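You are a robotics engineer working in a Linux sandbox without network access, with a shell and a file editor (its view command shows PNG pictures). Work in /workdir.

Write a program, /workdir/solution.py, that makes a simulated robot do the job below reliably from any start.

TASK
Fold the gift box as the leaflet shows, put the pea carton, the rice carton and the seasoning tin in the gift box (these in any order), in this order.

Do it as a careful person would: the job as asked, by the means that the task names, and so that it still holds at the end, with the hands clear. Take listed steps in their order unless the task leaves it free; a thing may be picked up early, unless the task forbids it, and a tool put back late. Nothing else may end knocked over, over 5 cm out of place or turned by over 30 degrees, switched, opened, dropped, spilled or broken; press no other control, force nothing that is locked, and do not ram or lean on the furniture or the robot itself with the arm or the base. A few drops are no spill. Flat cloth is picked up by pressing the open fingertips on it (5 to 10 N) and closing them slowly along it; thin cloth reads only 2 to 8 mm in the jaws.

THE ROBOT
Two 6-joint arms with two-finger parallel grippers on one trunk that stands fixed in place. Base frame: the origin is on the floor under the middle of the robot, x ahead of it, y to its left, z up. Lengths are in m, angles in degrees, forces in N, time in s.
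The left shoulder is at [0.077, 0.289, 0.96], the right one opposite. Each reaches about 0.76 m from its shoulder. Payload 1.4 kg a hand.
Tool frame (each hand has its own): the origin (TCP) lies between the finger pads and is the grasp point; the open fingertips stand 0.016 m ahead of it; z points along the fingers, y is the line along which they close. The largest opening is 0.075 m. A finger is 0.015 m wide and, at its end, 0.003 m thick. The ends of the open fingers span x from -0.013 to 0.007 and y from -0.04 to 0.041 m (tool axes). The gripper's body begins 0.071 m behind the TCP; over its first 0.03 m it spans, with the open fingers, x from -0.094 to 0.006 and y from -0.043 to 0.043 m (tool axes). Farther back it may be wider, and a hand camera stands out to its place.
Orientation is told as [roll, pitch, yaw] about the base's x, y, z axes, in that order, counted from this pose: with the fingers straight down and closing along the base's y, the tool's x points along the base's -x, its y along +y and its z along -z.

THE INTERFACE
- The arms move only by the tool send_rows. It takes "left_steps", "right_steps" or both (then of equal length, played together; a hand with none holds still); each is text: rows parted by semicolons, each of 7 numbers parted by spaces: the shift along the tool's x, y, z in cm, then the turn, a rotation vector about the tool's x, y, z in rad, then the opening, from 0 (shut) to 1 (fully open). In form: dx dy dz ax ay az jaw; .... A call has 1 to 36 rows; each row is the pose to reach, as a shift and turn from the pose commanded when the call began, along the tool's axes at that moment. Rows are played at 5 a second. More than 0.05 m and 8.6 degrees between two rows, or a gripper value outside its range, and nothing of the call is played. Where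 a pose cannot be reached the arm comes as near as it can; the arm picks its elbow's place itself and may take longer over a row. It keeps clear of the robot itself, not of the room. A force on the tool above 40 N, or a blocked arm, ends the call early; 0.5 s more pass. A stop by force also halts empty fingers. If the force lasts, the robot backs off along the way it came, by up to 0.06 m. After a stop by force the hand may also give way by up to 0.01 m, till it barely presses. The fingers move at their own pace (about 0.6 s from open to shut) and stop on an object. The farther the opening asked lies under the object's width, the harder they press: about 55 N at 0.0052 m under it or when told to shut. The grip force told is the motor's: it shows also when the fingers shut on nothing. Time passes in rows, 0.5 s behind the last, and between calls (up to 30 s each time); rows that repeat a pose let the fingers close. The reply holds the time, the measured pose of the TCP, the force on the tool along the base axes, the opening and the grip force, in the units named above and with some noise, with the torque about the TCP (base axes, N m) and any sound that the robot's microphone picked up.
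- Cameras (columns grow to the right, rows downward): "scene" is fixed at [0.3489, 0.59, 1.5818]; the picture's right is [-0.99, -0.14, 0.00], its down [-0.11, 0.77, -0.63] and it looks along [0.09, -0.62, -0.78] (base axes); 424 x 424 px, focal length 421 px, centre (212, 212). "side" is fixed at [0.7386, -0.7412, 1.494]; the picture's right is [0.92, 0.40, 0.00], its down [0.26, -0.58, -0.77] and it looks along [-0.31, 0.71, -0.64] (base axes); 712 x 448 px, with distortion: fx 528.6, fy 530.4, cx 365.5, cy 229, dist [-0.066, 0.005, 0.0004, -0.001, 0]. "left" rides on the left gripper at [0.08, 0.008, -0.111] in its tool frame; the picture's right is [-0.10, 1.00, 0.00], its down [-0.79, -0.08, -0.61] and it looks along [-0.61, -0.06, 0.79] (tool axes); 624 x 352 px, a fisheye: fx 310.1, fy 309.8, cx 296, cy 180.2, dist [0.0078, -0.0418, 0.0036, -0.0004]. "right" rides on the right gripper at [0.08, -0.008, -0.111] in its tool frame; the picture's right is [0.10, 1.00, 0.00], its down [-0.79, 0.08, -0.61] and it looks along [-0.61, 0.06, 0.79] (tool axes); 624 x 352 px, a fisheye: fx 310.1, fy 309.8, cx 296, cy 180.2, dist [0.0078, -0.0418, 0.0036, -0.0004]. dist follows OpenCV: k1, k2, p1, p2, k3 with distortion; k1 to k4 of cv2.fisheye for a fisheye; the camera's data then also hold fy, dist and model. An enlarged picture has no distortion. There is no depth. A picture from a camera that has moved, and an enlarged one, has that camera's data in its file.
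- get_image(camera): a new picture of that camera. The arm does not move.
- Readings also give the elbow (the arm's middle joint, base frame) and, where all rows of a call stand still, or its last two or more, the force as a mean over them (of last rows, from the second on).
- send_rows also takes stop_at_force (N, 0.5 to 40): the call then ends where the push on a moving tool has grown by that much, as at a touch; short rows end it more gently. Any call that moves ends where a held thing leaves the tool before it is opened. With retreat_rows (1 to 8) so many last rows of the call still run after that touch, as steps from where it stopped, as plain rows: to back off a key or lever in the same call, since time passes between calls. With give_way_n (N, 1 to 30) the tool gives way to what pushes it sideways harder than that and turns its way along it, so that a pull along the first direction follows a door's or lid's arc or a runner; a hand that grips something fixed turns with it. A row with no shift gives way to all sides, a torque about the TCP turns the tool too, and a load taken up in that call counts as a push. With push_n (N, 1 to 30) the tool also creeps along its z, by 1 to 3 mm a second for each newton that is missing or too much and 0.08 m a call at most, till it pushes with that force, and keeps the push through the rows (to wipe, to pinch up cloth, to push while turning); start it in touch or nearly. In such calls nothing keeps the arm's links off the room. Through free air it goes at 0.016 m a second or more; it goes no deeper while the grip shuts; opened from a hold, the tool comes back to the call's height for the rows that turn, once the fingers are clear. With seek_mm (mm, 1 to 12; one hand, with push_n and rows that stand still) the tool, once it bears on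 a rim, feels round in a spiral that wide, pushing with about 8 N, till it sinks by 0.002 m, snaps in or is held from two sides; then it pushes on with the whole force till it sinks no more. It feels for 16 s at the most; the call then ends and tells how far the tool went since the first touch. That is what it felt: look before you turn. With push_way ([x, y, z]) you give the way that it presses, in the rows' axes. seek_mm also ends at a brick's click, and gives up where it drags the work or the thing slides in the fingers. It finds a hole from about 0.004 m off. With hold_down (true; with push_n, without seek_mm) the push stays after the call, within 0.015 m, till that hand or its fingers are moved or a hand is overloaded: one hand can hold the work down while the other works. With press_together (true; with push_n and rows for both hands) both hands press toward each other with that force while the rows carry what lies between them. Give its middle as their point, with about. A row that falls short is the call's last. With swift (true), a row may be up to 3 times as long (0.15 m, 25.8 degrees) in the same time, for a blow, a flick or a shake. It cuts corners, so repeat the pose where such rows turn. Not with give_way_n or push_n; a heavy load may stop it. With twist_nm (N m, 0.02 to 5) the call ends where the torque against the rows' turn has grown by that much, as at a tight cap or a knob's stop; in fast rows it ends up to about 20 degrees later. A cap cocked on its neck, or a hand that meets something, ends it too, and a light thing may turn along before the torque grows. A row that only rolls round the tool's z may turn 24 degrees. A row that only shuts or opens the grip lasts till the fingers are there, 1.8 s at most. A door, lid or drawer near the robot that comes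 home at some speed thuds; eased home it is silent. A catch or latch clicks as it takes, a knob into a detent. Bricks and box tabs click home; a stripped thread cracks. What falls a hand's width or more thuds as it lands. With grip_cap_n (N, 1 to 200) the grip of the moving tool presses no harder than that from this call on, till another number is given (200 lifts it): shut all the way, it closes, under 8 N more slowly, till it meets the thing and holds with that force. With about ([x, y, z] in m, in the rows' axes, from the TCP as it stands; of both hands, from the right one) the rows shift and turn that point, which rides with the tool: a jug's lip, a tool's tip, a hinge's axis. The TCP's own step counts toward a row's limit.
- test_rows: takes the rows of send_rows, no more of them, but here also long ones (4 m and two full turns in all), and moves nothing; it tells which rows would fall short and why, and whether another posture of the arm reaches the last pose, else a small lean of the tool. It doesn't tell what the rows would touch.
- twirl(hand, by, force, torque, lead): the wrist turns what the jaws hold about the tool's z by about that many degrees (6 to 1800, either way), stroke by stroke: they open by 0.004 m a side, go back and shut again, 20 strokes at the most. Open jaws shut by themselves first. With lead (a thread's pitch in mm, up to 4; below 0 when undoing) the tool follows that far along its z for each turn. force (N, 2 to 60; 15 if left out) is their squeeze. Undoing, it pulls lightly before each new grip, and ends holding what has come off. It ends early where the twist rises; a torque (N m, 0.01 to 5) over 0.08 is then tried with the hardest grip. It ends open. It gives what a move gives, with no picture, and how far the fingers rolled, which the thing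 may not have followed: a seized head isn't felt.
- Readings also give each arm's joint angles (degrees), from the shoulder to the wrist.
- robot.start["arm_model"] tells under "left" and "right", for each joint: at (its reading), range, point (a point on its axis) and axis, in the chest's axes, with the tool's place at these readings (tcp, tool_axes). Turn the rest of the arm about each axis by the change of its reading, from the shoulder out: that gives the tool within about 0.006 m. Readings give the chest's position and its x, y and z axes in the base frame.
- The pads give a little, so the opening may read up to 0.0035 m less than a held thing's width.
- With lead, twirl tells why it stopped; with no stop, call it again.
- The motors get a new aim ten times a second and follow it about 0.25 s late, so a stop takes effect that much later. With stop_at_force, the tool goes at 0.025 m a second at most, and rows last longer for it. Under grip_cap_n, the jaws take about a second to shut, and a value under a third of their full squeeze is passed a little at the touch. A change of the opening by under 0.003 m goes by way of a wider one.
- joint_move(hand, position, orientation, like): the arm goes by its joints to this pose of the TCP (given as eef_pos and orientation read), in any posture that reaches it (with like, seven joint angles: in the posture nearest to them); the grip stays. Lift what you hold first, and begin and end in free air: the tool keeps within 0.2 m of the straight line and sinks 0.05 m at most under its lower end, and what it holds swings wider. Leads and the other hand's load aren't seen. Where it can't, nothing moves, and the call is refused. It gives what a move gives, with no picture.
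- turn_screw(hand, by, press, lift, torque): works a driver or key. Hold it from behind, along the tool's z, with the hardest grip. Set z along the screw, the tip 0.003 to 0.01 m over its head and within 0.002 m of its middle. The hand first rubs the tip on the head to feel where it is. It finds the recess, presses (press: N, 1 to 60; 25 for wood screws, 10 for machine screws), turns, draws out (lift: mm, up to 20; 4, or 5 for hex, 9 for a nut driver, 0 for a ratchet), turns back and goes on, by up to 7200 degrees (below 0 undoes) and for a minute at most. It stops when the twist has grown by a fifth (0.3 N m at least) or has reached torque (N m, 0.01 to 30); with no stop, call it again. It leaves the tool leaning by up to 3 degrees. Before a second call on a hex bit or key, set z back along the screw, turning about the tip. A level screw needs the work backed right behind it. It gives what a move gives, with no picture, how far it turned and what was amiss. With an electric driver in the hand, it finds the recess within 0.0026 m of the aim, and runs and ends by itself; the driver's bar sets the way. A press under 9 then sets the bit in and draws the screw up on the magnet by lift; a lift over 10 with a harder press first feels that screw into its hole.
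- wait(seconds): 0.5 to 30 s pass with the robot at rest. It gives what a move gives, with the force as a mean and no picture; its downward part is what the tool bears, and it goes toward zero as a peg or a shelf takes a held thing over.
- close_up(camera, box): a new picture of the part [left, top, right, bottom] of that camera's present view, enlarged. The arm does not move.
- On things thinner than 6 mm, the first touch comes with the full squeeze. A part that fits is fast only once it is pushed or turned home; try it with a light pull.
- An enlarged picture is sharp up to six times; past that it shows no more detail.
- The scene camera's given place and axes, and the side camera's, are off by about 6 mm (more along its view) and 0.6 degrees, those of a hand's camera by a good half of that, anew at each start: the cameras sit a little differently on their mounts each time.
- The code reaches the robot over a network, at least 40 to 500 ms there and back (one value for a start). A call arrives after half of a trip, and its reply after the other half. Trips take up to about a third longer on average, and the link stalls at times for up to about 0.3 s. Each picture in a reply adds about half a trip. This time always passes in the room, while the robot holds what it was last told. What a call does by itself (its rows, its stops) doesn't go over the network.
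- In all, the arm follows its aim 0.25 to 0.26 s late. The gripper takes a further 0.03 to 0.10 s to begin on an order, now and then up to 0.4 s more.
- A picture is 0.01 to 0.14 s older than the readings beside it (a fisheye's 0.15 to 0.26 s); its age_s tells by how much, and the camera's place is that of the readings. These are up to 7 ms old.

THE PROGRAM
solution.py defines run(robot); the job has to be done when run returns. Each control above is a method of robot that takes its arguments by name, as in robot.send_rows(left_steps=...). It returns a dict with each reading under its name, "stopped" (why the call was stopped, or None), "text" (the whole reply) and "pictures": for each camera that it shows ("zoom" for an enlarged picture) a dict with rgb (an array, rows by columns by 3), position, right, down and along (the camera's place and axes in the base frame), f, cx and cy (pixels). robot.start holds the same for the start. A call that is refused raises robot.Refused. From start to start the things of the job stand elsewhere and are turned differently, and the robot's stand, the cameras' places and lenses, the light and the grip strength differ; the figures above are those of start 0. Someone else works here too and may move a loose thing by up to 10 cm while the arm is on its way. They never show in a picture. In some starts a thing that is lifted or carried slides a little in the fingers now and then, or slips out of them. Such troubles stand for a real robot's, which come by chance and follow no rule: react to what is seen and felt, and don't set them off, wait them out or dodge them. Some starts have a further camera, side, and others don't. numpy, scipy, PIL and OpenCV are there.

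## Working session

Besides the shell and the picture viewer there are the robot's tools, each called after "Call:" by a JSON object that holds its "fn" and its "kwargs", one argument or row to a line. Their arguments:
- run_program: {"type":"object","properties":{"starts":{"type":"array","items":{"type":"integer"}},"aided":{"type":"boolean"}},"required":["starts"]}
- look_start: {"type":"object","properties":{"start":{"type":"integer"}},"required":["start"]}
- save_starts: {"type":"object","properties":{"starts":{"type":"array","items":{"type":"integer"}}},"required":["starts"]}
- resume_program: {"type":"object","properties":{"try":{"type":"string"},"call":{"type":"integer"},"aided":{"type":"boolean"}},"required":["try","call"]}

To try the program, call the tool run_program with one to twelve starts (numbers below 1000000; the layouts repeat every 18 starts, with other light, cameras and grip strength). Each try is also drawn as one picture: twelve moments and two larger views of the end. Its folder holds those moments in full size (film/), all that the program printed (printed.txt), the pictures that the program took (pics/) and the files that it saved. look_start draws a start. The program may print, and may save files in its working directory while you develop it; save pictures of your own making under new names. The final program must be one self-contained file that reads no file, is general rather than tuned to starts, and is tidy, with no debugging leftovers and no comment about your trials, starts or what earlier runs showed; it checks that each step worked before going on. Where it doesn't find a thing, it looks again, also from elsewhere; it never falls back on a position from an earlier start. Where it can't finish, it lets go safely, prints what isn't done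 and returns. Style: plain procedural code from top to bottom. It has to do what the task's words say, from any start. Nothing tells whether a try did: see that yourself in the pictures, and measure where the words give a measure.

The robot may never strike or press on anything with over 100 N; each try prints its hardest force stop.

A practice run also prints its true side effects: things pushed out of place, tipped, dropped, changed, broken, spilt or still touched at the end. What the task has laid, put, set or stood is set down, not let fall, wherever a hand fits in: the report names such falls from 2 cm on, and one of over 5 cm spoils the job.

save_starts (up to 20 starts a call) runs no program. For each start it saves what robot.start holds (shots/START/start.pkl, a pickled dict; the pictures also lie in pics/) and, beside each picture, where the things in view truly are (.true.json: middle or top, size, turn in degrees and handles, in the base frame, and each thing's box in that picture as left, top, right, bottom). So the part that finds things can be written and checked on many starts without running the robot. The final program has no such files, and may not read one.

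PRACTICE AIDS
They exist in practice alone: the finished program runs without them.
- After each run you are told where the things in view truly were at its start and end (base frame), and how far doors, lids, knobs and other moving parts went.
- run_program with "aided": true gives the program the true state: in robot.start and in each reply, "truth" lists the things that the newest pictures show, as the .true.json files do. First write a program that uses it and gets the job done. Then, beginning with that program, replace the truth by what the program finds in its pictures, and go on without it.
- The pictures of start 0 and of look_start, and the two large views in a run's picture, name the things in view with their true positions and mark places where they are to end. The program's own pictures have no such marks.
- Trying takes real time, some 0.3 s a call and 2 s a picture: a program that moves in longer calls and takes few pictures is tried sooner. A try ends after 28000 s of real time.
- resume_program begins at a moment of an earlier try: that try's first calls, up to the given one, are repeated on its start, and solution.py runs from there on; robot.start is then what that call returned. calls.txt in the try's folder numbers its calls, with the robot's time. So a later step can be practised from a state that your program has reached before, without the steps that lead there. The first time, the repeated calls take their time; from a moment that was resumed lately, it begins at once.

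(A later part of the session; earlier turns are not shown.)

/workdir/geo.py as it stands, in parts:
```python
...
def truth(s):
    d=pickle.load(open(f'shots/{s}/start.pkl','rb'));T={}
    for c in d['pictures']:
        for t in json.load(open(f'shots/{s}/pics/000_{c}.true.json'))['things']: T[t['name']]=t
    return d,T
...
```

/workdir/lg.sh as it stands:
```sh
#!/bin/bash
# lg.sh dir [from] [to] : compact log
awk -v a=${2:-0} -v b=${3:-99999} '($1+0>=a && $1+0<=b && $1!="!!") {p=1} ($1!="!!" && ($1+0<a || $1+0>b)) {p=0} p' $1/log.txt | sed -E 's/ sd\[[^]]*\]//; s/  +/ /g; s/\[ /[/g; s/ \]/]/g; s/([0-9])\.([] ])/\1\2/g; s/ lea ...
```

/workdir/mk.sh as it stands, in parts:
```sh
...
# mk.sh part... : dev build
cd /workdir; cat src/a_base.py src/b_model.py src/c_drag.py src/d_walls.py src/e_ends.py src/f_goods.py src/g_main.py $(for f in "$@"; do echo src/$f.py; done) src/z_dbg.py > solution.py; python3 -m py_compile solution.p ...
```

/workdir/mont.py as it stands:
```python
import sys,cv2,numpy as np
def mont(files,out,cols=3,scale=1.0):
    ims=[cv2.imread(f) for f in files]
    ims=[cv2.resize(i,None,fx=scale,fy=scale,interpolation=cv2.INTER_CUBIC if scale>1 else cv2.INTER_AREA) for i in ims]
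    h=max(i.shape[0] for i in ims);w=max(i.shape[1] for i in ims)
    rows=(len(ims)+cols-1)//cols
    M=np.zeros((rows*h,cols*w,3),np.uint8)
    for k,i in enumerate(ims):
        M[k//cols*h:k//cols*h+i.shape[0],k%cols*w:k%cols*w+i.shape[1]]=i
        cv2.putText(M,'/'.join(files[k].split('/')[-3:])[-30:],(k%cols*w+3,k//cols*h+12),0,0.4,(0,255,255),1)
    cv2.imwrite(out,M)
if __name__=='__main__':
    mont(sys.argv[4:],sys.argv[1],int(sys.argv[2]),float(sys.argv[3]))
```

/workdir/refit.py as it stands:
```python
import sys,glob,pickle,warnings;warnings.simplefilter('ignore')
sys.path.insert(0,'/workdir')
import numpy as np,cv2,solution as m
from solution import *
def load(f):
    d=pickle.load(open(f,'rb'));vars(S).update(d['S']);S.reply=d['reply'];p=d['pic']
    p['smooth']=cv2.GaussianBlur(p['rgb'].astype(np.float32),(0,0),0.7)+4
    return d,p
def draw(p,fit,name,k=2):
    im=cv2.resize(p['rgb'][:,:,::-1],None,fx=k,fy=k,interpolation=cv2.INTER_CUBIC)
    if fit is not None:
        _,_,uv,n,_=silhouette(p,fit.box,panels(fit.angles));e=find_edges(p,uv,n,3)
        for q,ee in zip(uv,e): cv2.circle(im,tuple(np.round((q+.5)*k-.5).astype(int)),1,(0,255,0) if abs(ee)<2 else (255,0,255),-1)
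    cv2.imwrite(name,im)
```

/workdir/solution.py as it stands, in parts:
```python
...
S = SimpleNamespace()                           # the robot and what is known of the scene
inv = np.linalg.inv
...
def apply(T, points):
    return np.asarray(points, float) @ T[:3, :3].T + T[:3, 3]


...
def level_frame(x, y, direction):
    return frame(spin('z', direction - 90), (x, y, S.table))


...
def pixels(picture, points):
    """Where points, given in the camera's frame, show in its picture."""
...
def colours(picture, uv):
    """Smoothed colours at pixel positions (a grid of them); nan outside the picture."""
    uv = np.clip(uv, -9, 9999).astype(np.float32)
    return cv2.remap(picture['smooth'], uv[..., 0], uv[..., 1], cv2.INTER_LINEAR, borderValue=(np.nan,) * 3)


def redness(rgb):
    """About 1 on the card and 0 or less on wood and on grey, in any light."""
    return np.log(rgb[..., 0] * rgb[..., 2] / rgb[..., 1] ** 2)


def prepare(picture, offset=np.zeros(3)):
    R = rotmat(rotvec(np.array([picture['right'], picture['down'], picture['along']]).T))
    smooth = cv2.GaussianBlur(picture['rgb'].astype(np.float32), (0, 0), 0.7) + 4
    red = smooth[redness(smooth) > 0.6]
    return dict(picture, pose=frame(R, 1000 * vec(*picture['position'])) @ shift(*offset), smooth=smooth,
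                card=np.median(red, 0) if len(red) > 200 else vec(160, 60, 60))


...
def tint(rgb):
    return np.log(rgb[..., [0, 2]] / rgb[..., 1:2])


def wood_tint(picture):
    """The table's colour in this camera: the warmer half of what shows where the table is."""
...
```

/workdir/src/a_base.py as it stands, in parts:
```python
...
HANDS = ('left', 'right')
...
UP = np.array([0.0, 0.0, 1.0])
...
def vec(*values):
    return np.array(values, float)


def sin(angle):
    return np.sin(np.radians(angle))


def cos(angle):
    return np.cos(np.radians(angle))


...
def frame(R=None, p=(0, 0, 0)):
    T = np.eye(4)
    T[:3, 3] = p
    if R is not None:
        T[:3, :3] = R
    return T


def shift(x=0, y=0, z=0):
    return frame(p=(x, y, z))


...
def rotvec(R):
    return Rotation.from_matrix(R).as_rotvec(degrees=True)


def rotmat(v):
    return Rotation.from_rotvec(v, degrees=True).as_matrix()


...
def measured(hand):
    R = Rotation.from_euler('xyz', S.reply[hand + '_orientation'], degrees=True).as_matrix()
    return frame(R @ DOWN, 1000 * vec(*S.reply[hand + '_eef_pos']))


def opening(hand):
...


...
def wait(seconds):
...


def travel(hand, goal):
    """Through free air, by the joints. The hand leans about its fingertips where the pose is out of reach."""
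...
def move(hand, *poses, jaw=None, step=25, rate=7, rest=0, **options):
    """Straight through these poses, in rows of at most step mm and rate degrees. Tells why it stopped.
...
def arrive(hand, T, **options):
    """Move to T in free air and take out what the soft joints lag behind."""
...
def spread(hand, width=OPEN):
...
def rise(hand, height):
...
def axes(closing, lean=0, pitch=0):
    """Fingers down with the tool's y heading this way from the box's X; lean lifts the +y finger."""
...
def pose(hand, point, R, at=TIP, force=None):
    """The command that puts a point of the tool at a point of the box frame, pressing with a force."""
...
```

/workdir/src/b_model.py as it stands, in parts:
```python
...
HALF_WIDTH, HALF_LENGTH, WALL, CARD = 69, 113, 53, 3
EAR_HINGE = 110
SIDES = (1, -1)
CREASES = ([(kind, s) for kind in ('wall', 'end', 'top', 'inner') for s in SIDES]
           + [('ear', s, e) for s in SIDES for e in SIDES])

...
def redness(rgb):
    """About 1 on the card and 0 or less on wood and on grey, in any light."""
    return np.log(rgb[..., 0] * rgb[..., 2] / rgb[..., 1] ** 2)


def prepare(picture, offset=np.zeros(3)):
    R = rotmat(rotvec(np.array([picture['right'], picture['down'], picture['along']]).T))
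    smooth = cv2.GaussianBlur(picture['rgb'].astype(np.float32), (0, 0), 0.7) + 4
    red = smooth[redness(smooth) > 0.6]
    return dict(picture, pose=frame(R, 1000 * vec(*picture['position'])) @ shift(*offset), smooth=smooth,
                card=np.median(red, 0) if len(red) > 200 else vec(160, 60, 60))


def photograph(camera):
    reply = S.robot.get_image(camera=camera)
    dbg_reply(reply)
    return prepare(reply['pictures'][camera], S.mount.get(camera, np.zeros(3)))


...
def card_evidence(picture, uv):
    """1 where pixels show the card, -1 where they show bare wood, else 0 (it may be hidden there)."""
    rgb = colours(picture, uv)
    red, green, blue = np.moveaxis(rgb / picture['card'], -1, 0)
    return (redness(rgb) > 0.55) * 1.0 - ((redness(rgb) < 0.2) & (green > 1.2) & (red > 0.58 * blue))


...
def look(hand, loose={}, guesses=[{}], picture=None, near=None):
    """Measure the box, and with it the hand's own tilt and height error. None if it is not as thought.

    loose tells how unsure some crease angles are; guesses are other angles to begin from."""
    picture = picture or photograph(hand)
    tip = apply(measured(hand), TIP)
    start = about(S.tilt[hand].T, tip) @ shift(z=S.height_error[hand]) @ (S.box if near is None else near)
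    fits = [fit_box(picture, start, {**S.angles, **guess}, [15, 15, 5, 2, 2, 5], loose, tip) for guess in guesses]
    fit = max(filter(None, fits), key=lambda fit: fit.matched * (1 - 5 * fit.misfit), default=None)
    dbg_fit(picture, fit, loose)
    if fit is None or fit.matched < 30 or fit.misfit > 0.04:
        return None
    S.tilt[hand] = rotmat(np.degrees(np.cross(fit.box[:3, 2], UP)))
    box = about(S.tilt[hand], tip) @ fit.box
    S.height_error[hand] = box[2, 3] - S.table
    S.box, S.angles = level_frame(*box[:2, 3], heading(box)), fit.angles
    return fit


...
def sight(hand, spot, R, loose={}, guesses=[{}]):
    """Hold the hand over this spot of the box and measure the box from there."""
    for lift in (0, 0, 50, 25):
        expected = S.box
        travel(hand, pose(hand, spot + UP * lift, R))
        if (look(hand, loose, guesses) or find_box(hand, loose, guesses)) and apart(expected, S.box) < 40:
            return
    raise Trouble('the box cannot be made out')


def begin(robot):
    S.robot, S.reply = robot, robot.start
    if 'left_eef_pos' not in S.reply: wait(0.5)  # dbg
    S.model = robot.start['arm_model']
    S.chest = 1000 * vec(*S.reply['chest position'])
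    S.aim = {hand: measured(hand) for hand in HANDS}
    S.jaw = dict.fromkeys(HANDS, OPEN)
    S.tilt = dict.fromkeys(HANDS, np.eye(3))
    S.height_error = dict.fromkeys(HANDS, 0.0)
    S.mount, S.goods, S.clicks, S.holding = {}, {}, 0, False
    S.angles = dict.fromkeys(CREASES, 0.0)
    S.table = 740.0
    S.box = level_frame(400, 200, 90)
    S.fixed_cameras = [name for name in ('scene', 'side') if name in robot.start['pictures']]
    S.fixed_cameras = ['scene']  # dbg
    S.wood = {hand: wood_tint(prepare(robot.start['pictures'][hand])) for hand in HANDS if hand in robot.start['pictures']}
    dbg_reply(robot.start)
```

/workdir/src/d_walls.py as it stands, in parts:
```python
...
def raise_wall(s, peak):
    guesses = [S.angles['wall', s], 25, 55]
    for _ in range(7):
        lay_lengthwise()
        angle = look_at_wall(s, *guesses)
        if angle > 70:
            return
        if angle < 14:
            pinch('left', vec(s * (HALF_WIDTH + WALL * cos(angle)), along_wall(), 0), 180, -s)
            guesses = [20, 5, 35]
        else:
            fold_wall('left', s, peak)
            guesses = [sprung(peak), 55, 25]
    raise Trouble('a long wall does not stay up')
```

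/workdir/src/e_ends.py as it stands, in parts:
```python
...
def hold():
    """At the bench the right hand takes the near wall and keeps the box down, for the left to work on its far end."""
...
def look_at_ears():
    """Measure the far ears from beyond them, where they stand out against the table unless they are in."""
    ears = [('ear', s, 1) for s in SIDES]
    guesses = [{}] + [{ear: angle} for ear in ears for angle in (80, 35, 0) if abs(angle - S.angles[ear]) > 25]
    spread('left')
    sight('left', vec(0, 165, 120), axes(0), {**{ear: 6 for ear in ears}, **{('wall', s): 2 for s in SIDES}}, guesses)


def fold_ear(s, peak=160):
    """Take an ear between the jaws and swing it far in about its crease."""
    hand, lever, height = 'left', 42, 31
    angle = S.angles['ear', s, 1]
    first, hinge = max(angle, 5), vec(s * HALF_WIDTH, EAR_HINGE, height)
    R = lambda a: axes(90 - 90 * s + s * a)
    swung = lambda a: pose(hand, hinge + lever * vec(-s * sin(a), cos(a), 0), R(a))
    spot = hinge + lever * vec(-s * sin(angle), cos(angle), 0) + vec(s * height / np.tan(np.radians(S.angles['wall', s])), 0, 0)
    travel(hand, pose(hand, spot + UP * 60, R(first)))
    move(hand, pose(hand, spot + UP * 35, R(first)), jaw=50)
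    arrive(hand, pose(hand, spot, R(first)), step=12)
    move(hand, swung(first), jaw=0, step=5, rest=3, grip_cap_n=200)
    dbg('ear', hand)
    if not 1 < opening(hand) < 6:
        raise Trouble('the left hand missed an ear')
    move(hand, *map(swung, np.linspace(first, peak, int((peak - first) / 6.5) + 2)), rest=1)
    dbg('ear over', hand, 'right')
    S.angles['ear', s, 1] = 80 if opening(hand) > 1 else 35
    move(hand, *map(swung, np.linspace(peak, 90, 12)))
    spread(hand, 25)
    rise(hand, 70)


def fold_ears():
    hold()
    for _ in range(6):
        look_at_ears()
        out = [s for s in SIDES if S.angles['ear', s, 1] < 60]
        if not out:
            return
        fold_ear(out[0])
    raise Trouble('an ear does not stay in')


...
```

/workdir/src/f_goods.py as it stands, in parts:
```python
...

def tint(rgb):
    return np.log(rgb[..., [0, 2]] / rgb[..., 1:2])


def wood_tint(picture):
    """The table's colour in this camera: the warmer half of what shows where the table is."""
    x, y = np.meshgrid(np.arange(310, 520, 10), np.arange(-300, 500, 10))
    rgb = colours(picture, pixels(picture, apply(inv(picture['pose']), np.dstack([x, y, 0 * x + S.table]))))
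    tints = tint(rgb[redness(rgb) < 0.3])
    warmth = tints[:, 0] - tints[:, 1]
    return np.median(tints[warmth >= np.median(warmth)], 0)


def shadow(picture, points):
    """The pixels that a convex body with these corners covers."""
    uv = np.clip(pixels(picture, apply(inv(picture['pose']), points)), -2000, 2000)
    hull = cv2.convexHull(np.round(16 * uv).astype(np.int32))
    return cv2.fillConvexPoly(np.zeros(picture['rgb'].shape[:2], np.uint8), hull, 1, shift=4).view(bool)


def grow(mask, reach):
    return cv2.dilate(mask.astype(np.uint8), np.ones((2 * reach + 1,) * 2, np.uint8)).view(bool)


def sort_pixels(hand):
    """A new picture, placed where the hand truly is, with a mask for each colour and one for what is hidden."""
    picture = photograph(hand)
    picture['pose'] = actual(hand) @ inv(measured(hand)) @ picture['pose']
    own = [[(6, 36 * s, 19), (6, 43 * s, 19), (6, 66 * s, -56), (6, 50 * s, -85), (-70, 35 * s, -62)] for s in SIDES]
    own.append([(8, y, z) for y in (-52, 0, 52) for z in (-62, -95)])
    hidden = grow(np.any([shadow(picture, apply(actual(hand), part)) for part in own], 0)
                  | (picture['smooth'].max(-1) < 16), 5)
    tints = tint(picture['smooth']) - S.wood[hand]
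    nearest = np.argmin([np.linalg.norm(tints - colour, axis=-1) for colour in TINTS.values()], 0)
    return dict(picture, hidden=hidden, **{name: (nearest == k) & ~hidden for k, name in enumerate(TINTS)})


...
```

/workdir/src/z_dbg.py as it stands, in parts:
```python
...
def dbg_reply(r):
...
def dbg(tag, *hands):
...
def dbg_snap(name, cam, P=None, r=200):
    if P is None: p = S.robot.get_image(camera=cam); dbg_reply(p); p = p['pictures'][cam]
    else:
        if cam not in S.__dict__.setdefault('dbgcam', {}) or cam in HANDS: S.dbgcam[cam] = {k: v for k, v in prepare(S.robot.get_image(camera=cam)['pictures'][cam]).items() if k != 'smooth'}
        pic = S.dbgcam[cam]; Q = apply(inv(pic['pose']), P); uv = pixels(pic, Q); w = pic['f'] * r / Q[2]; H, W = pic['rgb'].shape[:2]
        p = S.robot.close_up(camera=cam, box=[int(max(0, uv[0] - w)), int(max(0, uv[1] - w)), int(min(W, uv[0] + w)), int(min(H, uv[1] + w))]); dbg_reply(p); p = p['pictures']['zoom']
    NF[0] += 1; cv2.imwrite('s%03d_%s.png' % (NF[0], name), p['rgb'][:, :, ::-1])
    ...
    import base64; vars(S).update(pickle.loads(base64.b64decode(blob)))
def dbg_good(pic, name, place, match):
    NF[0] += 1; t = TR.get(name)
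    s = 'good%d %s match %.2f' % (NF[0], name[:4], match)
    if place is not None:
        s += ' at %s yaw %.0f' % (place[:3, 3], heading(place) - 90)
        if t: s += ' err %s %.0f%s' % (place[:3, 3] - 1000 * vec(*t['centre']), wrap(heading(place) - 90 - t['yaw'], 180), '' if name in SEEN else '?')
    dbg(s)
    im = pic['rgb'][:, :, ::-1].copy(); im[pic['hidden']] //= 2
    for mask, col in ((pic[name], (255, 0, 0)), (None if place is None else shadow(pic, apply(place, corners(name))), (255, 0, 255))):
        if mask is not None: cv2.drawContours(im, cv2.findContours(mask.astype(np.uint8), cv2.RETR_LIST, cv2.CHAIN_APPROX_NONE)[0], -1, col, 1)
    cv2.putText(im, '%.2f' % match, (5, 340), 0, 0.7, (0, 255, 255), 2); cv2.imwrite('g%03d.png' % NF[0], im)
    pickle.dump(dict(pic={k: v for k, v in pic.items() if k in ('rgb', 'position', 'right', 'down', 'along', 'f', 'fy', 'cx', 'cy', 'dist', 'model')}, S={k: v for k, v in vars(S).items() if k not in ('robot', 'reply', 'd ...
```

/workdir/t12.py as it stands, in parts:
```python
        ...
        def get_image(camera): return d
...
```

```bash
cd /workdir; for s in 1 7 11 4; do echo "== $s"; W=400 ./lg.sh runs/046_start$s 8 | sed -E 's/ \| box.* t[0-9]* / | /' | grep -E "TROUBLE|GAVE|!!|refused| held .*l tip|w[+-] [78].~.*w[+-]" | grep -v "e++ " | sed -E 's/ \| r tip[^|]*//; s/fit[0-9]* [0-9]*\/[0-9.]* d\[[^]]*\]//' | cut -c1-170 | head -20; tail -2 runs/046_start$s/printed.txt; done
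```

```text
== 1
 !! ['stopped in row 6 (left hand): the force on the tool passed its limit at 40 N (the readings are from after the stop); the commanded']
 !! ['stopped in row 8 (left hand): the force on the tool passed its limit at 40 N (the readings are from after the stop); the commanded']
 87 held | l tip [28.6 27 13.4] lean -63.3 F [-0 -3 25] o2.3 g51 | e+-=-42 e++=-49 w+=152
 137 held | l tip [-34.8 41 24.7] lean 48.2 F [2 -2 12] o2.1 g51 | e--=-5 e-+=-5 e+-=-21 e++=-25 w-=138 w+=88
 145  w- 79~2(79) w+ 90~1(88)
 147  w+ 79~2(79) w- 90~1(88)
 164  w+ 82~1(81) w- 87~1(88)
 204 TROUBLE fold_ears: the left hand missed an ear | l tip [43.7 144.7 28.9] F [1 1 -0] o0.0 g39| e--=-24 e-+=-21 e++=78 w-=93 w+=81
 218  w+ 84~1(81) w- 87~1(89)
 237 TROUBLE fold_ears: the left hand missed an ear | l tip [43.8 144.5 28.7] F [1 0 -1] o0.0 g40| e--=-24 e-+=-21 e++=76 w-=92 w+=81
 251  w+ 83~1(81) w- 87~1(89)
 270 TROUBLE fold_ears: the left hand missed an ear | l tip [43.7 145.9 28.6] F [2 -0 0] o0.0 g28| e--=-24 e-+=-21 e++=78 w-=93 w+=81
 281 GAVE UP the left hand missed an ear
== 7
 84 held | l tip [28.7 -17.8 13.3] lean -63.5 F [-3 0 24] o2.1 g57 | e+-=-48 e++=-48 E-=-2 w+=153
 92  w+ 89~1(87) w- 1~2(1)
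 132 held | l tip [-35 -21.7 26.6] lean 47.9 F [1 0 11] o2.0 g57 | e+-=-24 e++=-24 w-=136 w+=87
 139  w- 79~2(77) w+ 88~1(87)
 141  w+ 78~2(77) w- 88~1(87)
 158  w+ 78~1(80) w- 88~1(87)
 307 TROUBLE close_end: the end flap does not come upright | l tip [-8.1 84.4 44.3] lean -17.7 F [0 1 -1] o0.0 g43| e--=75 e-+=80 e+-=80 e++=72 E+=4 t+=56 w-=90 w+=87
 320  w+ 86~2(87) w- 82~1(80)
 352 TROUBLE close_end: the jaws are not round the double wall | l tip [-0.4 110 11.2] F [-1 -1 2] o2.1 g57| e--=75 e-+=88 e+-=80 e++=88 E+=8 t+=63 w-=89 w+=87
 365  w+ 86~1(87) w- 82~1(80)
 397 TROUBLE close_end: the jaws are not round the double wall | l tip [-1.6 111 11.6] F [0 2 3] o2.1 g57| e--=75 e-+=88 e+-=80 e++=88 E+=10 t+=66 w-=88 w+=87
 407 GAVE UP the jaws are not round the double wall
== 11
 87 held | l tip [27.8 2.6 16.8] lean -65.0 F [-5 0 24] o2.3 g53 | e+-=-63 e++=-63 E-=-2 w+=158
 136 held | l tip [-34.2 -6.9 28.9] lean 48.3 F [2 -2 12] o2.0 g53 | e--=-4 e-+=-4 e+-=-32 e++=-32 w-=138 w+=90
 143  w- 79~2(79) w+ 91~1(90)
 145  w+ 78~2(79) w- 91~1(90)
 163  w+ 79~1(81) w- 91~1(89)
 329 TROUBLE close_end: the jaws are not round the double wall | l tip [-1.1 110.6 11.3] F [-0 1 1] o2.0 g53| e--=78 e-+=90 e+-=79 e++=89 E+=8 t+=60 w-=89 w+=88
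 342  w+ 88~1(88) w- 83~1(81)
 !! ['stopped in row 4 (left hand): the force on the tool passed its limit at 40 N (the readings are from after the stop); the commanded']
 368 TROUBLE close_end: the end flap does not come upright | l tip [12.7 153.2 48.3] lean -2.9 F [1 14 10] o0.0 g0| e--=78 e-+=85 e+-=79 e++=79 E+=44 t+=65 w-=88 w+?88
 383  w+ 82~2(82) w- 82~1(81)
 !! ['stopped in row 4 (left hand): the force on the tool passed its limit at 40 N (the readings are from after the stop); the commanded']
 !! ['stopped in row 4 (left hand): the force on the tool passed its limit at 41 N (the readings are from after the stop); the commanded']
 443 TROUBLE close_end: the jaws are not round the double wall | l tip [0.8 103.8 24.8] F [-0 -1 10] o2.3 g53| e--=78 e-+=92 e+-=79 e++=91 i+=27 t+=93 w-=87 w+=84
 452 GAVE UP the jaws are not round the double wall
== 4
 80 held | l tip [26.6 6.3 15.9] lean -64.0 F [-5 -0 24] o2.0 g58 | e+-=-45 e++=-45 w+=153
 88  w+ 83~3(87) w- -0~2(1)
 145 held | l tip [-38.8 -0.4 26.9] lean 49.3 F [-1 -1 11] o2.0 g58 | e--=-3 e-+=-3 e+-=-22 e++=-22 w-=137 w+=87
 152  w- 79~4(78) w+ 84~2(87)
 154  w+ 78~3(78) w- 86~2(87)
 171  w+ 79~1(81) w- 88~1(87)
 231 TROUBLE fold_ears: the left hand missed an ear | l tip [-45.4 144.3 31.3] F [0 -0 -1] o0.0 g44| e--=-22 e-+=80 e++=76 w-=89 w+=80
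 244  w+ 80~1(80) w- 89~1(89)
 263  w+ 89~2(89) w- 79~2(80)
 284  w+ 89~1(90) w- 81~1(80)
 323 TROUBLE fold_ears: the left hand missed an ear | l tip [45 145.1 35.2] F [-1 0 1] o0.0 g44| e--=76 e+-=79 e++=65 w-=87 w+=90
 393 TROUBLE close_end: the jaws are not round the double wall | l tip [4 117 33] F [-1 2 17] o4.9 g58| e--=76 e-+=90 e+-=79 e++=90 E+=90 i+=-3 w-=88 w+=76
 438 TROUBLE close_end: the jaws are not round the double wall | l tip [3.5 116.9 31.8] F [-2 1 15] o4.9 g58| e--=76 e-+=90 e+-=79 e++=90 E+=90 w-=86 w+=73
 484 TROUBLE close_end: the jaws are not round the double wall | l tip [2.7 117.8 26.4] F [-1 3 11] o5.2 g58| e--=76 e-+=90 e+-=79 e++=90 E+=90 i+=-2 w-=87 w+=75
 494 GAVE UP the jaws are not round the double wall
```

```bash
cd /workdir && f() { W=400 ./lg.sh runs/046_start$1 $2 $3 | sed -E 's/ \| box \[([^]]*)\] h[-0-9]* (t[0-9]*) / | \1 \2 /; s/ o[0-9.]* g[0-9]* \| r/ | r/; s/ e--=[0-9]*//; s/ e\+-=[0-9]*//' | cut -c1-210; }; f 7 285 307; echo; f 11 305 329; echo; f 4 355 393; echo; f 1 170 204; f 4 318 323
```

```text
 291 fit33 105/0.000 d[-6.4 1.5 1.8 1.3 0.6 -2.8] e++ 80~6(72) e-+ 80~6(80) w+ 91~1(86) w- 85~1(90)
 291 SAVE state034
 293 fit35 163/0.000 d[8 -5.9 6.4 0.8 -0.3 5.3] E+ -2~2(0) t+ -0~4(-0) i+ 0~4(-0)
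 300 lifted | l tip [-0.8 252.9 14.2] lean -41.3 F [-0 1 0] | r tip [-79.3 -61.3 39.2] F [1 3 -0] o2.0 g57 | 355, 235, 757 t6 e-+=80 e++=72 E-=4 w-=89 w+?86
 301 under | l tip [1.2 210.3 9.7] lean -41.1 F [-2 2 -1] | r tip [-80 -62.8 37.5] F [1 1 0] o2.0 g57 | 355, 232, 756 t6 e-+=80 e++=72 E-=4 w-=90 w+?86
 303 lowered | l tip [1.3 210.5 9.4] lean -40.9 F [-0 2 -1] | r tip [-78.2 -60.9 28.4] F [-1 -3 7] o2.0 g57 | 358, 233, 742 t0 e-+=80 e++=72 E+=12 i+=5 t+=6 w-=90 w+?86
 307 upright | l tip [-8.1 84.4 44.3] lean -17.7 F [0 1 -1] o0.0 g43 | 358, 233, 741 t0 e-+=80 e++=72 E+=4 t+=56 w-=90 w+=87
 307 TROUBLE close_end: the end flap does not come upright | l tip [-8.1 84.4 44.3] lean -17.7 F [0 1 -1] | r tip [-78.6 -60.9 28.5] F [-0 -1 7] o2.0 g57 | 358, 233, 741 t0 e-+=80 e++=72 E+=4 t+=56 w-=90 w+=87

 305 fit33 119/0.000 d[0.2 -1.5 5.4 0.4 0.2 0.5] E+ -2~2(0) t+ 0~4(0) i+ 0~4(-0)
 312 lifted | l tip [-0.2 252.8 14.6] lean -41.5 F [1 0 -0] | r tip [-69 -64.1 38.1] F [0 1 -1] o2.0 g53 | 337, 234, 758 t6 e-+?80 e++=76 E-=4 w-=88 w+=89
 313 under | l tip [-1.5 205.9 9.5] lean -42.1 F [2 1 -0] | r tip [-69 -64.2 37.9] F [1 2 0] o2.0 g52 | 337, 234, 757 t6 e-+=80 e++=76 E-=4 w-=88 w+?89
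 315 lowered | l tip [-0.8 206.6 8.5] lean -41.8 F [1 3 -1] | r tip [-68.3 -64.8 26.9] F [0 -1 9] o2.0 g53 | 340, 231, 742 t0 e-+=80 e++=76 E+=10 i+=4 t+=5 w-=89 w+?89
 320 upright | l tip [-0.3 113.6 48.4] lean -11.7 F [1 7 5] o0.0 g41 | 341, 231, 741 t0 e-+=86 e++=88 E+=26 i+=8 t+=116 w-=89 w+=88
 321 up | l tip [-5.7 99.6 74.8] lean -15.1 F [-0 -0 -0] o0.0 g40 | 341, 231, 742 t0 e-+=80 e++=76 E+=8 t+=60 w-=89 w+=88
 326 swept | l tip [3.6 120.3 24.9] lean 2.6 F [1 0 -0] o40.6 g0 | 341, 231, 742 t0 e-+=80 e++=76 E+=8 t+=60 w-=89 w+=88
 328 low | l tip [-1.1 111.6 11.6] F [1 -0 0] o30.4 g0 | 341, 231, 742 t0 e-+=80 e++=76 E+=8 t+=60 w-=89 w+=88
 329 squeezed | l tip [-1.1 110.6 11.3] F [-0 1 1] o2.0 g53 | 341, 231, 742 t0 e-+=90 e++=89 E+=8 t+=60 w-=89 w+=88
 329 TROUBLE close_end: the jaws are not round the double wall | l tip [-1.1 110.6 11.3] F [-0 1 1] | r tip [-68.2 -61.1 26.9] F [-0 0 8] o2.0 g53 | 341, 231, 742 t0 e-+=90 e++=89 E+=8 t+=60 w-=89 w+=88

 360 ear over | l tip [-50.3 70.9 30.9] F [2 -2 0] | r tip [-62 -66.4 26.9] F [-1 -2 6] o2.0 g58 | 350, 230, 742 t0 e-+=157 e++=74 w-=88 w+=90
 367 fit35 44/0.000 d[5.7 2.6 0.1 0.2 0.4 0.4] e++ 80~6(74) e-+ 80~6(83) w+ 93~1(90) w- 85~2(88)
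 367 SAVE state036
 370 fit37 59/0.000 d[5.7 -1 4.4 0 -0.3 3.2] E+ -2~3(0) t+ -1~4(0) i+ -0~4(-0)
 376 lifted | l tip [-0.2 252.8 14.9] lean -41.5 F [0 1 0] | r tip [-77.7 -67.1 36.7] F [0 1 -1] o2.0 g58 | 347, 230, 757 t6 e-+?83 e++=74 E-=4 w-=88 w+=90
 378 under | l tip [-1.9 205.2 9.6] lean -42.2 F [0 2 -0] | r tip [-77.7 -67.1 36.8] F [1 2 -0] o2.0 g59 | 347, 230, 756 t6 e-+=83 e++=74 E-=4 w-=88 w+?90
 380 lowered | l tip [-1 205.9 9.2] lean -41.8 F [0 1 -0] | r tip [-77.6 -66.5 26.6] F [0 -1 9] o2.0 g58 | 349, 228, 742 t0 e-+=83 e++=74 E+=9 i+=4 t+=5 w-=88 w+?90
 384 upright | l tip [-0.1 108.4 46.4] lean -12.5 F [-1 5 2] o0.0 g44 | 350, 227, 741 t0 e-+=90 e++=91 E+=90 t+=20 w-=88 w+=80
 386 up | l tip [-2.3 109.1 73.7] lean -13.1 F [1 2 1] o0.0 g45 | 350, 227, 741 t0 e-+=90 e++=91 E+=90 t+=24 w-=88 w+=80
 390 swept | l tip [2.7 123.9 27.1] lean 3.3 F [-0 0 2] o39.7 g1 | 350, 227, 741 t0 e-+=87 e++=83 E+=63 i+=2 t+=24 w-=88 w+=80
 392 low | l tip [2.9 128.1 26.2] lean 4.0 F [-0 4 9] o30.4 g4 | 350, 227, 741 t0 e-+=87 e++=83 E+=62 i+=2 t+=27 w-=88 w+=80
 393 squeezed | l tip [4 117 33] F [-1 2 17] o4.9 g58 | 352, 228, 741 t0 e-+=90 e++=90 E+=90 i+=-3 w-=88 w+=76
 393 TROUBLE close_end: the jaws are not round the double wall | l tip [4 117 33] F [-1 2 17] | r tip [-75 -57.3 26.8] F [-0 -1 9] o2.0 g58 | 352, 228, 741 t0 e-+=90 e++=90 E+=90 i+=-3 w-=88 w+=76

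 170 take | r tip [-71.3 -54.6 28.8] F [-1 -0 0] o2.1 g51 | 353, 234, 742 t0-24 e-+=-21 w-=93 w+=81
 173 held | r tip [-71.7 -56.2 26.7] F [0 1 6] o2.1 g51 | 353, 233, 742 t0-24 e-+=-21 w-=93 w+=81
 176 fit23 115/0.000 d[6.6 -12.1 -2.1 0.2 2.2 -1.2] e++ -1~1(-1) e-+ -21~1(-21) w+ 83~1(81) w- 90~1(93)
 183 ear | l tip [63 151.1 29] F [1 -1 0] o2.1 g52 | 354, 233, 741 t0-24 e-+=-21 e++=6 w-=92 w+=87
 189 ear over | l tip [39.9 76.5 29.2] lean 2.1 F [-0 5 1] | r tip [-77.7 -46.3 26.7] F [1 -1 9] o2.1 g50 | 351, 234, 741 t0-24 e-+=-21 e++=147 w-=93 w+=86
 197 fit24 115/0.000 d[-2.7 2.5 -0.2 -0.1 0.1 1] e++ 35~6(78) e-+ -21~1(-21) w+ 83~1(81) w- 91~1(93)
 204 ear | l tip [43.7 144.7 28.9] F [1 1 -0] o0.0 g39 | 352, 234, 742 t0-24 e-+=-21 e++=78 w-=93 w+=81
 204 TROUBLE fold_ears: the left hand missed an ear | l tip [43.7 144.7 28.9] F [1 1 -0] | r tip [-75.7 -47.5 26.7] F [0 1 8] o2.1 g51 | 352, 234, 742 t0-24 e-+=-21 e++=78 w-=93 w+=81
 323 ear | l tip [45 145.1 35.2] F [-1 0 1] o0.0 g44 | 347, 232, 741 t0 e++=65 w-=87 w+=90
 323 TROUBLE fold_ears: the left hand missed an ear | l tip [45 145.1 35.2] F [-1 0 1] | r tip [-68.3 -63.6 27.4] F [0 -1 8] o2.0 g58 | 347, 232, 741 t0 e++=65 w-=87 w+=90
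```

```bash
cd /workdir
cat > t14.py <<'E'
from refit import *
for n,o in ((35,'a'),(37,'b')):
    d,p=load('runs/046_start4/fit%03d.pkl'%n)
    draw(p,d['fit'],'v/%s.png'%o,1); print(p['card'], np.median(p['smooth'][200:260,480:540].reshape(-1,3),0))
E
python3 t14.py; python3 mont.py v/m.png 2 1 v/a.png v/b.png
```

```text
[68.3 39.2 42.5] [87.7 68.8 78.6]
[160.  60.  60.] [ 89.5 105.7  92.1]
```

View /workdir/v/m.png

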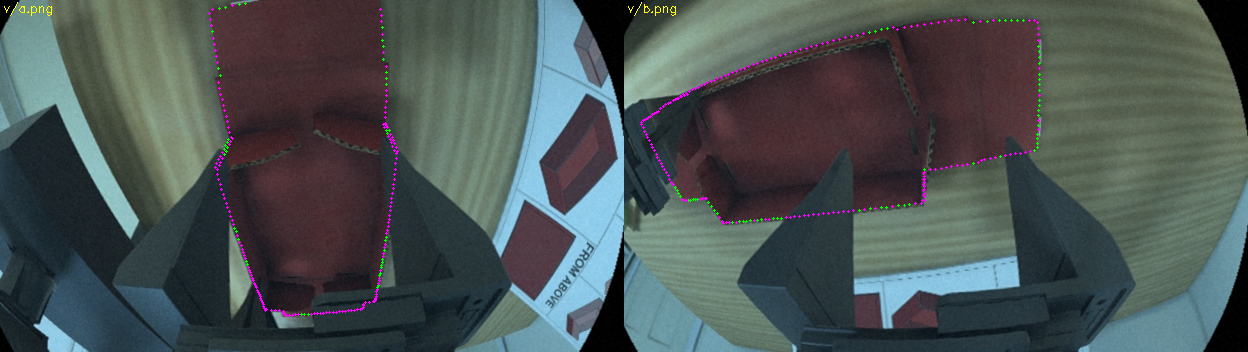

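```bash
cd /workdir && cat geo.py | head -20; cat > t14.py <<'E'
import sys,pickle,warnings,json,glob;warnings.simplefilter('ignore')
import numpy as np,cv2
from solution import *
from geo import truth
S.table=740.
for s in range(18):
    st=pickle.load(open('shots/%d/start.pkl'%s,'rb')); t=truth(s); b=t['gift box']
    box=level_frame(b['centre'][0]*1000,b['centre'][1]*1000,b['yaw'])
    row='%2d'%s
    for c in ('left','right','scene','side'):
        if c not in st['pictures']: continue
        p=prepare(st['pictures'][c]); w=wood_tint(p)
        x,y=np.meshgrid(np.arange(-60,61,10),np.arange(-200,201,10))
        rgb=colours(p,pixels(p,apply(inv(p['pose'])@box,np.dstack([x,y,0*x+3]))))
        r=redness(rgb)-w.sum(); k=r>0.35
        row+=' | %s w%5.2f %5.2f'%(c[:2],*w)+(' c%5.2f %5.2f p10 %4.2f'%(*(np.median(tint(rgb[k]),0)-w),np.percentile(r[k],10)) if k.sum()>30 else ' '*22)
    print(row)
E
python3 t14.py
```

```text
import json,pickle,numpy as np
def truth(s):
    d=pickle.load(open(f'shots/{s}/start.pkl','rb'));T={}
    for c in d['pictures']:
        for t in json.load(open(f'shots/{s}/pics/000_{c}.true.json'))['things']: T[t['name']]=t
    return d,T
if __name__=='__main__':
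    acc={}
    for s in range(18):
        d,T=truth(s)
        b=T['gift box'];c=np.array(b['centre']);a=np.radians(b['yaw'])
        R=np.array([[np.cos(a),np.sin(a),0],[-np.sin(a),np.cos(a),0],[0,0,1]])
        for n,t in T.items():
            if 'moves' in t:
                for k in('centre','pivot'): acc.setdefault((n,k),[]).append(R@(np.array(t[k])-c))
                for h in t.get('handles',[]): acc.setdefault((n,'h'),[]).append(R@(np.array(h)-c))
    for k in sorted(acc): print(k,np.round(np.mean(acc[k],0)*1000,1),len(acc[k]))Traceback (most recent call last):
  File "/workdir/t14.py", line 7, in <module>
    st=pickle.load(open('shots/%d/start.pkl'%s,'rb')); t=truth(s); b=t['gift box']
                                                                     ~^^^^^^^^^^^^
TypeError: tuple indices must be integers or slices, not str
```

```bash
cd /workdir && sed -i 's/t=truth(s);/t=truth(s)[1];/' t14.py; python3 t14.py
```

```text
 0 | le w 0.17 -0.32 c 0.53  0.25 p10 0.74 | ri w 0.19 -0.34 c 0.53  0.25 p10 0.71 | sc w 0.18 -0.28 c 0.57  0.20 p10 0.74 | si w 0.18 -0.32 c 0.53  0.26 p10 0.76
 1 | le w 0.23 -0.37 c 0.55  0.26 p10 0.76 | ri w 0.16 -0.33 c 0.51  0.24 p10 0.65 | sc w 0.19 -0.31 c 0.55  0.21 p10 0.72 | si w 0.16 -0.32 c 0.54  0.25 p10 0.73
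 2 | le w 0.24 -0.34 c 0.55  0.24 p10 0.75 | ri w 0.24 -0.34 c 0.52  0.25 p10 0.70 | sc w 0.20 -0.31 c 0.54  0.24 p10 0.74 | si w 0.18 -0.31 c 0.53  0.24 p10 0.73
 3 | le w 0.18 -0.34 c 0.56  0.24 p10 0.75 | ri w 0.19 -0.36 c 0.55  0.24 p10 0.75 | sc w 0.18 -0.35 c 0.54  0.24 p10 0.75 | si w 0.19 -0.33 c 0.57  0.21 p10 0.74
 4 | le w-0.16 -0.13 c 0.58  0.19 p10 0.71 | ri w 0.19 -0.32 c 0.58  0.20 p10 0.73 | sc w 0.20 -0.30 c 0.59  0.16 p10 0.71 | si w 0.02 -0.18 c 0.60  0.17 p10 0.71
 5 | le w 0.20 -0.38 c 0.57  0.24 p10 0.75 | ri w 0.24 -0.42 c 0.55  0.26 p10 0.75 | sc w 0.19 -0.37 c 0.59  0.21 p10 0.74 | si w 0.22 -0.38 c 0.58  0.21 p10 0.74
 6 | le w 0.16 -0.28 c 0.55  0.26 p10 0.75 | ri w 0.20 -0.29 c 0.52  0.25 p10 0.70 | sc w 0.18 -0.27 c 0.55  0.22 p10 0.70 | si w 0.19 -0.29 c 0.54  0.23 p10 0.71
 7 | le w 0.18 -0.29 c 0.53  0.27 p10 0.76 | ri w 0.17 -0.28 c 0.51  0.28 p10 0.75 | sc w 0.09 -0.18 c 0.55  0.21 p10 0.71 | si w 0.18 -0.29 c 0.52  0.26 p10 0.73
 8 | le w 0.15 -0.24 c 0.55  0.24 p10 0.75 | ri w 0.18 -0.30 c 0.53  0.24 p10 0.73 | sc w 0.15 -0.28 c 0.55  0.22 p10 0.73 | si w 0.17 -0.27 c 0.55  0.20 p10 0.69
 9 | le w 0.20 -0.26 c 0.53  0.23 p10 0.72 | ri w 0.22 -0.27 c 0.50  0.25 p10 0.69 | sc w 0.19 -0.24 c 0.57  0.16 p10 0.69 | si w 0.21 -0.31 c 0.51  0.23 p10 0.66
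10 | le w 0.18 -0.31 c 0.54  0.25 p10 0.73 | ri w 0.18 -0.31 c 0.52  0.26 p10 0.72 | sc w 0.14 -0.28 c 0.55  0.22 p10 0.73 | si w 0.19 -0.30 c 0.54  0.23 p10 0.73
11 | le w 0.22 -0.34 c 0.54  0.26 p10 0.74 | ri w 0.16 -0.29 c 0.53  0.25 p10 0.75 | sc w 0.20 -0.33 c 0.53  0.24 p10 0.73 | si w 0.21 -0.31 c 0.54  0.22 p10 0.72
12 | le w 0.19 -0.29 c 0.55  0.23 p10 0.71 | ri w 0.18 -0.30 c 0.54  0.24 p10 0.73 | sc w 0.22 -0.30 c 0.56  0.21 p10 0.71 | si w 0.18 -0.24 c 0.55  0.20 p10 0.70
13 | le w 0.17 -0.32 c 0.54  0.24 p10 0.74 | ri w 0.21 -0.31 c 0.53  0.25 p10 0.74 | sc w 0.16 -0.30 c 0.53  0.24 p10 0.67 | si w 0.17 -0.33 c 0.53  0.24 p10 0.73
14 | le w 0.23 -0.39 c 0.55  0.25 p10 0.74 | ri w 0.23 -0.35 c 0.51  0.27 p10 0.73 | sc w 0.21 -0.33 c 0.56  0.19 p10 0.69 | si w 0.23 -0.37 c 0.55  0.24 p10 0.74
15 | le w 0.22 -0.44 c 0.54  0.25 p10 0.74 | ri w 0.24 -0.44 c 0.52  0.27 p10 0.74 | sc w 0.22 -0.38 c 0.55  0.26 p10 0.76 | si w 0.26 -0.42 c 0.54  0.26 p10 0.75
16 | le w 0.25 -0.40 c 0.54  0.25 p10 0.72 | ri w 0.20 -0.36 c 0.53  0.26 p10 0.73 | sc w 0.22 -0.33 c 0.55  0.20 p10 0.67 | si w 0.21 -0.34 c 0.53  0.24 p10 0.71
17 | le w 0.23 -0.35 c 0.53  0.25 p10 0.72 | ri w 0.25 -0.38 c 0.54  0.25 p10 0.75 | sc w 0.22 -0.34 c 0.54  0.23 p10 0.70 | si w 0.21 -0.36 c 0.53  0.25 p10 0.73
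```

```bash
cd /workdir && python3 - <<'E'
s=open('src/b_model.py').read()
s=s.replace('''def prepare(picture, offset=np.zeros(3)):
    R = rotmat(rotvec(np.array([picture['right'], picture['down'], picture['along']]).T))
    smooth = cv2.GaussianBlur(picture['rgb'].astype(np.float32), (0, 0), 0.7) + 4
    red = smooth[redness(smooth) > 0.6]
    return dict(picture, pose=frame(R, 1000 * vec(*picture['position'])) @ shift(*offset), smooth=smooth,
                card=np.median(red, 0) if len(red) > 200 else vec(160, 60, 60))


def photograph(camera):
    reply = S.robot.get_image(camera=camera)
    dbg_reply(reply)
    return prepare(reply['pictures'][camera], S.mount.get(camera, np.zeros(3)))
''','''def tint(rgb):
    return np.log(rgb[..., [0, 2]] / rgb[..., 1:2])


def prepare(camera, picture):
    R = rotmat(rotvec(np.array([picture['right'], picture['down'], picture['along']]).T))
    place = frame(R, 1000 * vec(*picture['position'])) @ shift(*S.mount.get(camera, ()))
    smooth = (cv2.GaussianBlur(picture['rgb'].astype(np.float32), (0, 0), 0.7) + 4) * S.gains.get(camera, 1)
    red = smooth[redness(smooth) > 0.5]
    return dict(picture, pose=place, smooth=smooth, card=np.median(red, 0) if len(red) > 200 else vec(160, 60, 60))


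def photograph(camera):
    reply = S.robot.get_image(camera=camera)
    dbg_reply(reply)
    return prepare(camera, reply['pictures'][camera])


def white_balance(picture):
    """The gains that give the table, the warmer half of what shows where it is, its usual colour."""
    x, y = np.meshgrid(np.arange(310, 520, 10), np.arange(-500, 500, 10))
    rgb = colours(picture, pixels(picture, apply(inv(picture['pose']), np.dstack([x, y, 0 * x + S.table]))))
    tints = tint(rgb[redness(rgb) < 0.25])
    warmth = tints[:, 0] - tints[:, 1]
    red, blue = np.exp(WOOD - np.median(tints[warmth >= np.median(warmth)], 0))
    return np.float32([red, 1, blue])
''')
s=s.replace("SIDES = (1, -1)\n","SIDES = (1, -1)\nWOOD = np.array([0.2, -0.33])                   # the table's tint in white light\n")
s=s.replace('''    """About 1 on the card and 0 or less on wood and on grey, in any light."""''','''    """About 0.65 on the card and 0 or less on wood and on grey, in sun and shade."""''')
s=s.replace("(redness(rgb) > 0.55) * 1.0","(redness(rgb) > 0.45) * 1.0")
s=s.replace('''    S.wood = {hand: wood_tint(prepare(robot.start['pictures'][hand])) for hand in HANDS if hand in robot.start['pictures']}
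''','''    for camera, picture in robot.start['pictures'].items():
        S.gains[camera] = white_balance(prepare(camera, picture))
''').replace("S.mount, S.goods, S.clicks, S.holding = {}, {}, 0, False","S.gains, S.mount, S.goods, S.clicks, S.holding = {}, {}, {}, 0, False")
s=s.replace("    fit = max(filter(None, fits), key=lambda fit: fit.matched * (1 - 5 * fit.misfit), default=None)\n",
"    fit = max(filter(None, fits), key=lambda fit: fit.matched * (1 - 5 * fit.misfit) + 4 * (fit is fits[0]), default=None)\n")
open('src/b_model.py','w').write(s)
s=open('src/f_goods.py').read()
s=s[:s.index('def tint(')]+s[s.index('def shadow('):]
s=s.replace("tint(picture['smooth']) - S.wood[hand]","tint(picture['smooth']) - WOOD")
open('src/f_goods.py','w').write(s)
s=open('src/z_dbg.py').read()
s=s.replace("prepare(S.robot.get_image(camera=cam)['pictures'][cam])","prepare(cam, S.robot.get_image(camera=cam)['pictures'][cam])")
s=s.replace("def dbg_good(pic, name, place, match):\n","def dbg_good(pic, name, place, match):\n")
open('src/z_dbg.py','w').write(s)
s=open('src/e_ends.py').read()
s=s.replace("for angle in (80, 35, 0) if abs(angle - S.angles[ear]) > 25]","for angle in (75, 0) if abs(angle - S.angles[ear]) > 30]")
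s=s[:s.index('def fold_ear(')]+'''def fold_ear(s):
    """Take an ear between the jaws, swing it in as far as it goes and hold it there till the crease has set."""
    hand, lever, height = 'left', 42, 31
    angle = S.angles['ear', s, 1]
    first, hinge = max(angle, 5), vec(s * HALF_WIDTH, EAR_HINGE, height)
    R = lambda a: axes(90 - 90 * s + s * min(a, 163))
    swung = lambda a: pose(hand, hinge + lever * vec(-s * sin(a), cos(a), 0), R(a))
    lean = s * height / np.tan(np.radians(S.angles['wall', s]))
    spot = hinge + vec(lean - s * lever * sin(angle), lever * cos(angle), 0)
    travel(hand, pose(hand, spot + UP * 60, R(first)))
    move(hand, pose(hand, spot + UP * 35, R(first)), jaw=50)
    arrive(hand, pose(hand, spot, R(first)), step=12)
    move(hand, swung(first), jaw=0, step=5, rest=3, grip_cap_n=200)
    dbg('ear', hand)
    if opening(hand) > 1:
        move(hand, *map(swung, np.linspace(first, 178, int((178 - first) / 6.5) + 2)))
        wait(6)
        dbg('ear over', hand, 'right')
    if opening(hand) > 1:
        move(hand, *map(swung, np.linspace(170, 90, 13)))
        S.angles['ear', s, 1] = 90
    else:
        S.angles['ear', s, 1] = min(angle + 40, 75)
    spread(hand, 25)
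    rise(hand, 70)


'''+s[s.index('def fold_ears('):]
s=s.replace('''    for _ in range(6):
        look_at_ears()
        out = [s for s in SIDES if S.angles['ear', s, 1] < 60]''','''    for _ in range(7):
        look_at_ears()
        out = [s for s in SIDES if S.angles['ear', s, 1] < 80]''')
s=s.replace("{**{ear: 6 for ear in ears}, **{('wall', s): 2 for s in SIDES}}, guesses)","loose, guesses)")
s=s.replace('''    spread('left')
    sight('left', vec(0, 165, 120)''','''    loose = {**{ear: 6 for ear in ears if S.angles[ear] < 80}, **{('wall', s): 2 for s in SIDES}}
    spread('left')
    sight('left', vec(0, 165, 120)''')
open('src/e_ends.py','w').write(s)
s=open('refit.py').read()
s=s.replace("p['smooth']=cv2.GaussianBlur(p['rgb'].astype(np.float32),(0,0),0.7)+4","""cam='left' if np.linalg.norm(measured('left')[:3,3]-1000*np.array(p['position']))<150 else 'right'
    p['smooth']=(cv2.GaussianBlur(p['rgb'].astype(np.float32),(0,0),0.7)+4)*getattr(S,'gains',{}).get(cam,1)""")
open('refit.py','w').write(s)
E
./mk.sh x4; W=150 ./lg.sh runs/046_start1 8 75 | sed 's/ | box.*//' | grep -v good | grep -B2 -A1 '!!'; for s in 1 7 11 4; do grep -c "land2" runs/046_start$s/log.txt; done
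```

```text
 10 fit8 104/0.000 d[6.4 -5.9 3 0.3 -0.4 -1.8] 
 17 land2 | l tip [-98.2 -127 1.4] F [0 2 20] o74.9 g0
 !! ['stopped in row 6 (left hand): the force on the tool passed its limit at 40 N (the readings are from after the stop); the commanded']
 19 drag | l tip [-185.7 -142.5 6.1] F [-1 -1 1] o74.9 g0
 !! ['stopped in row 8 (left hand): the force on the tool passed its limit at 40 N (the readings are from after the stop); the commanded']
 21 drag | l tip [-241.2 -98.9 1.9] F [2 0 1] o74.9 g0
4
4
4
5
```

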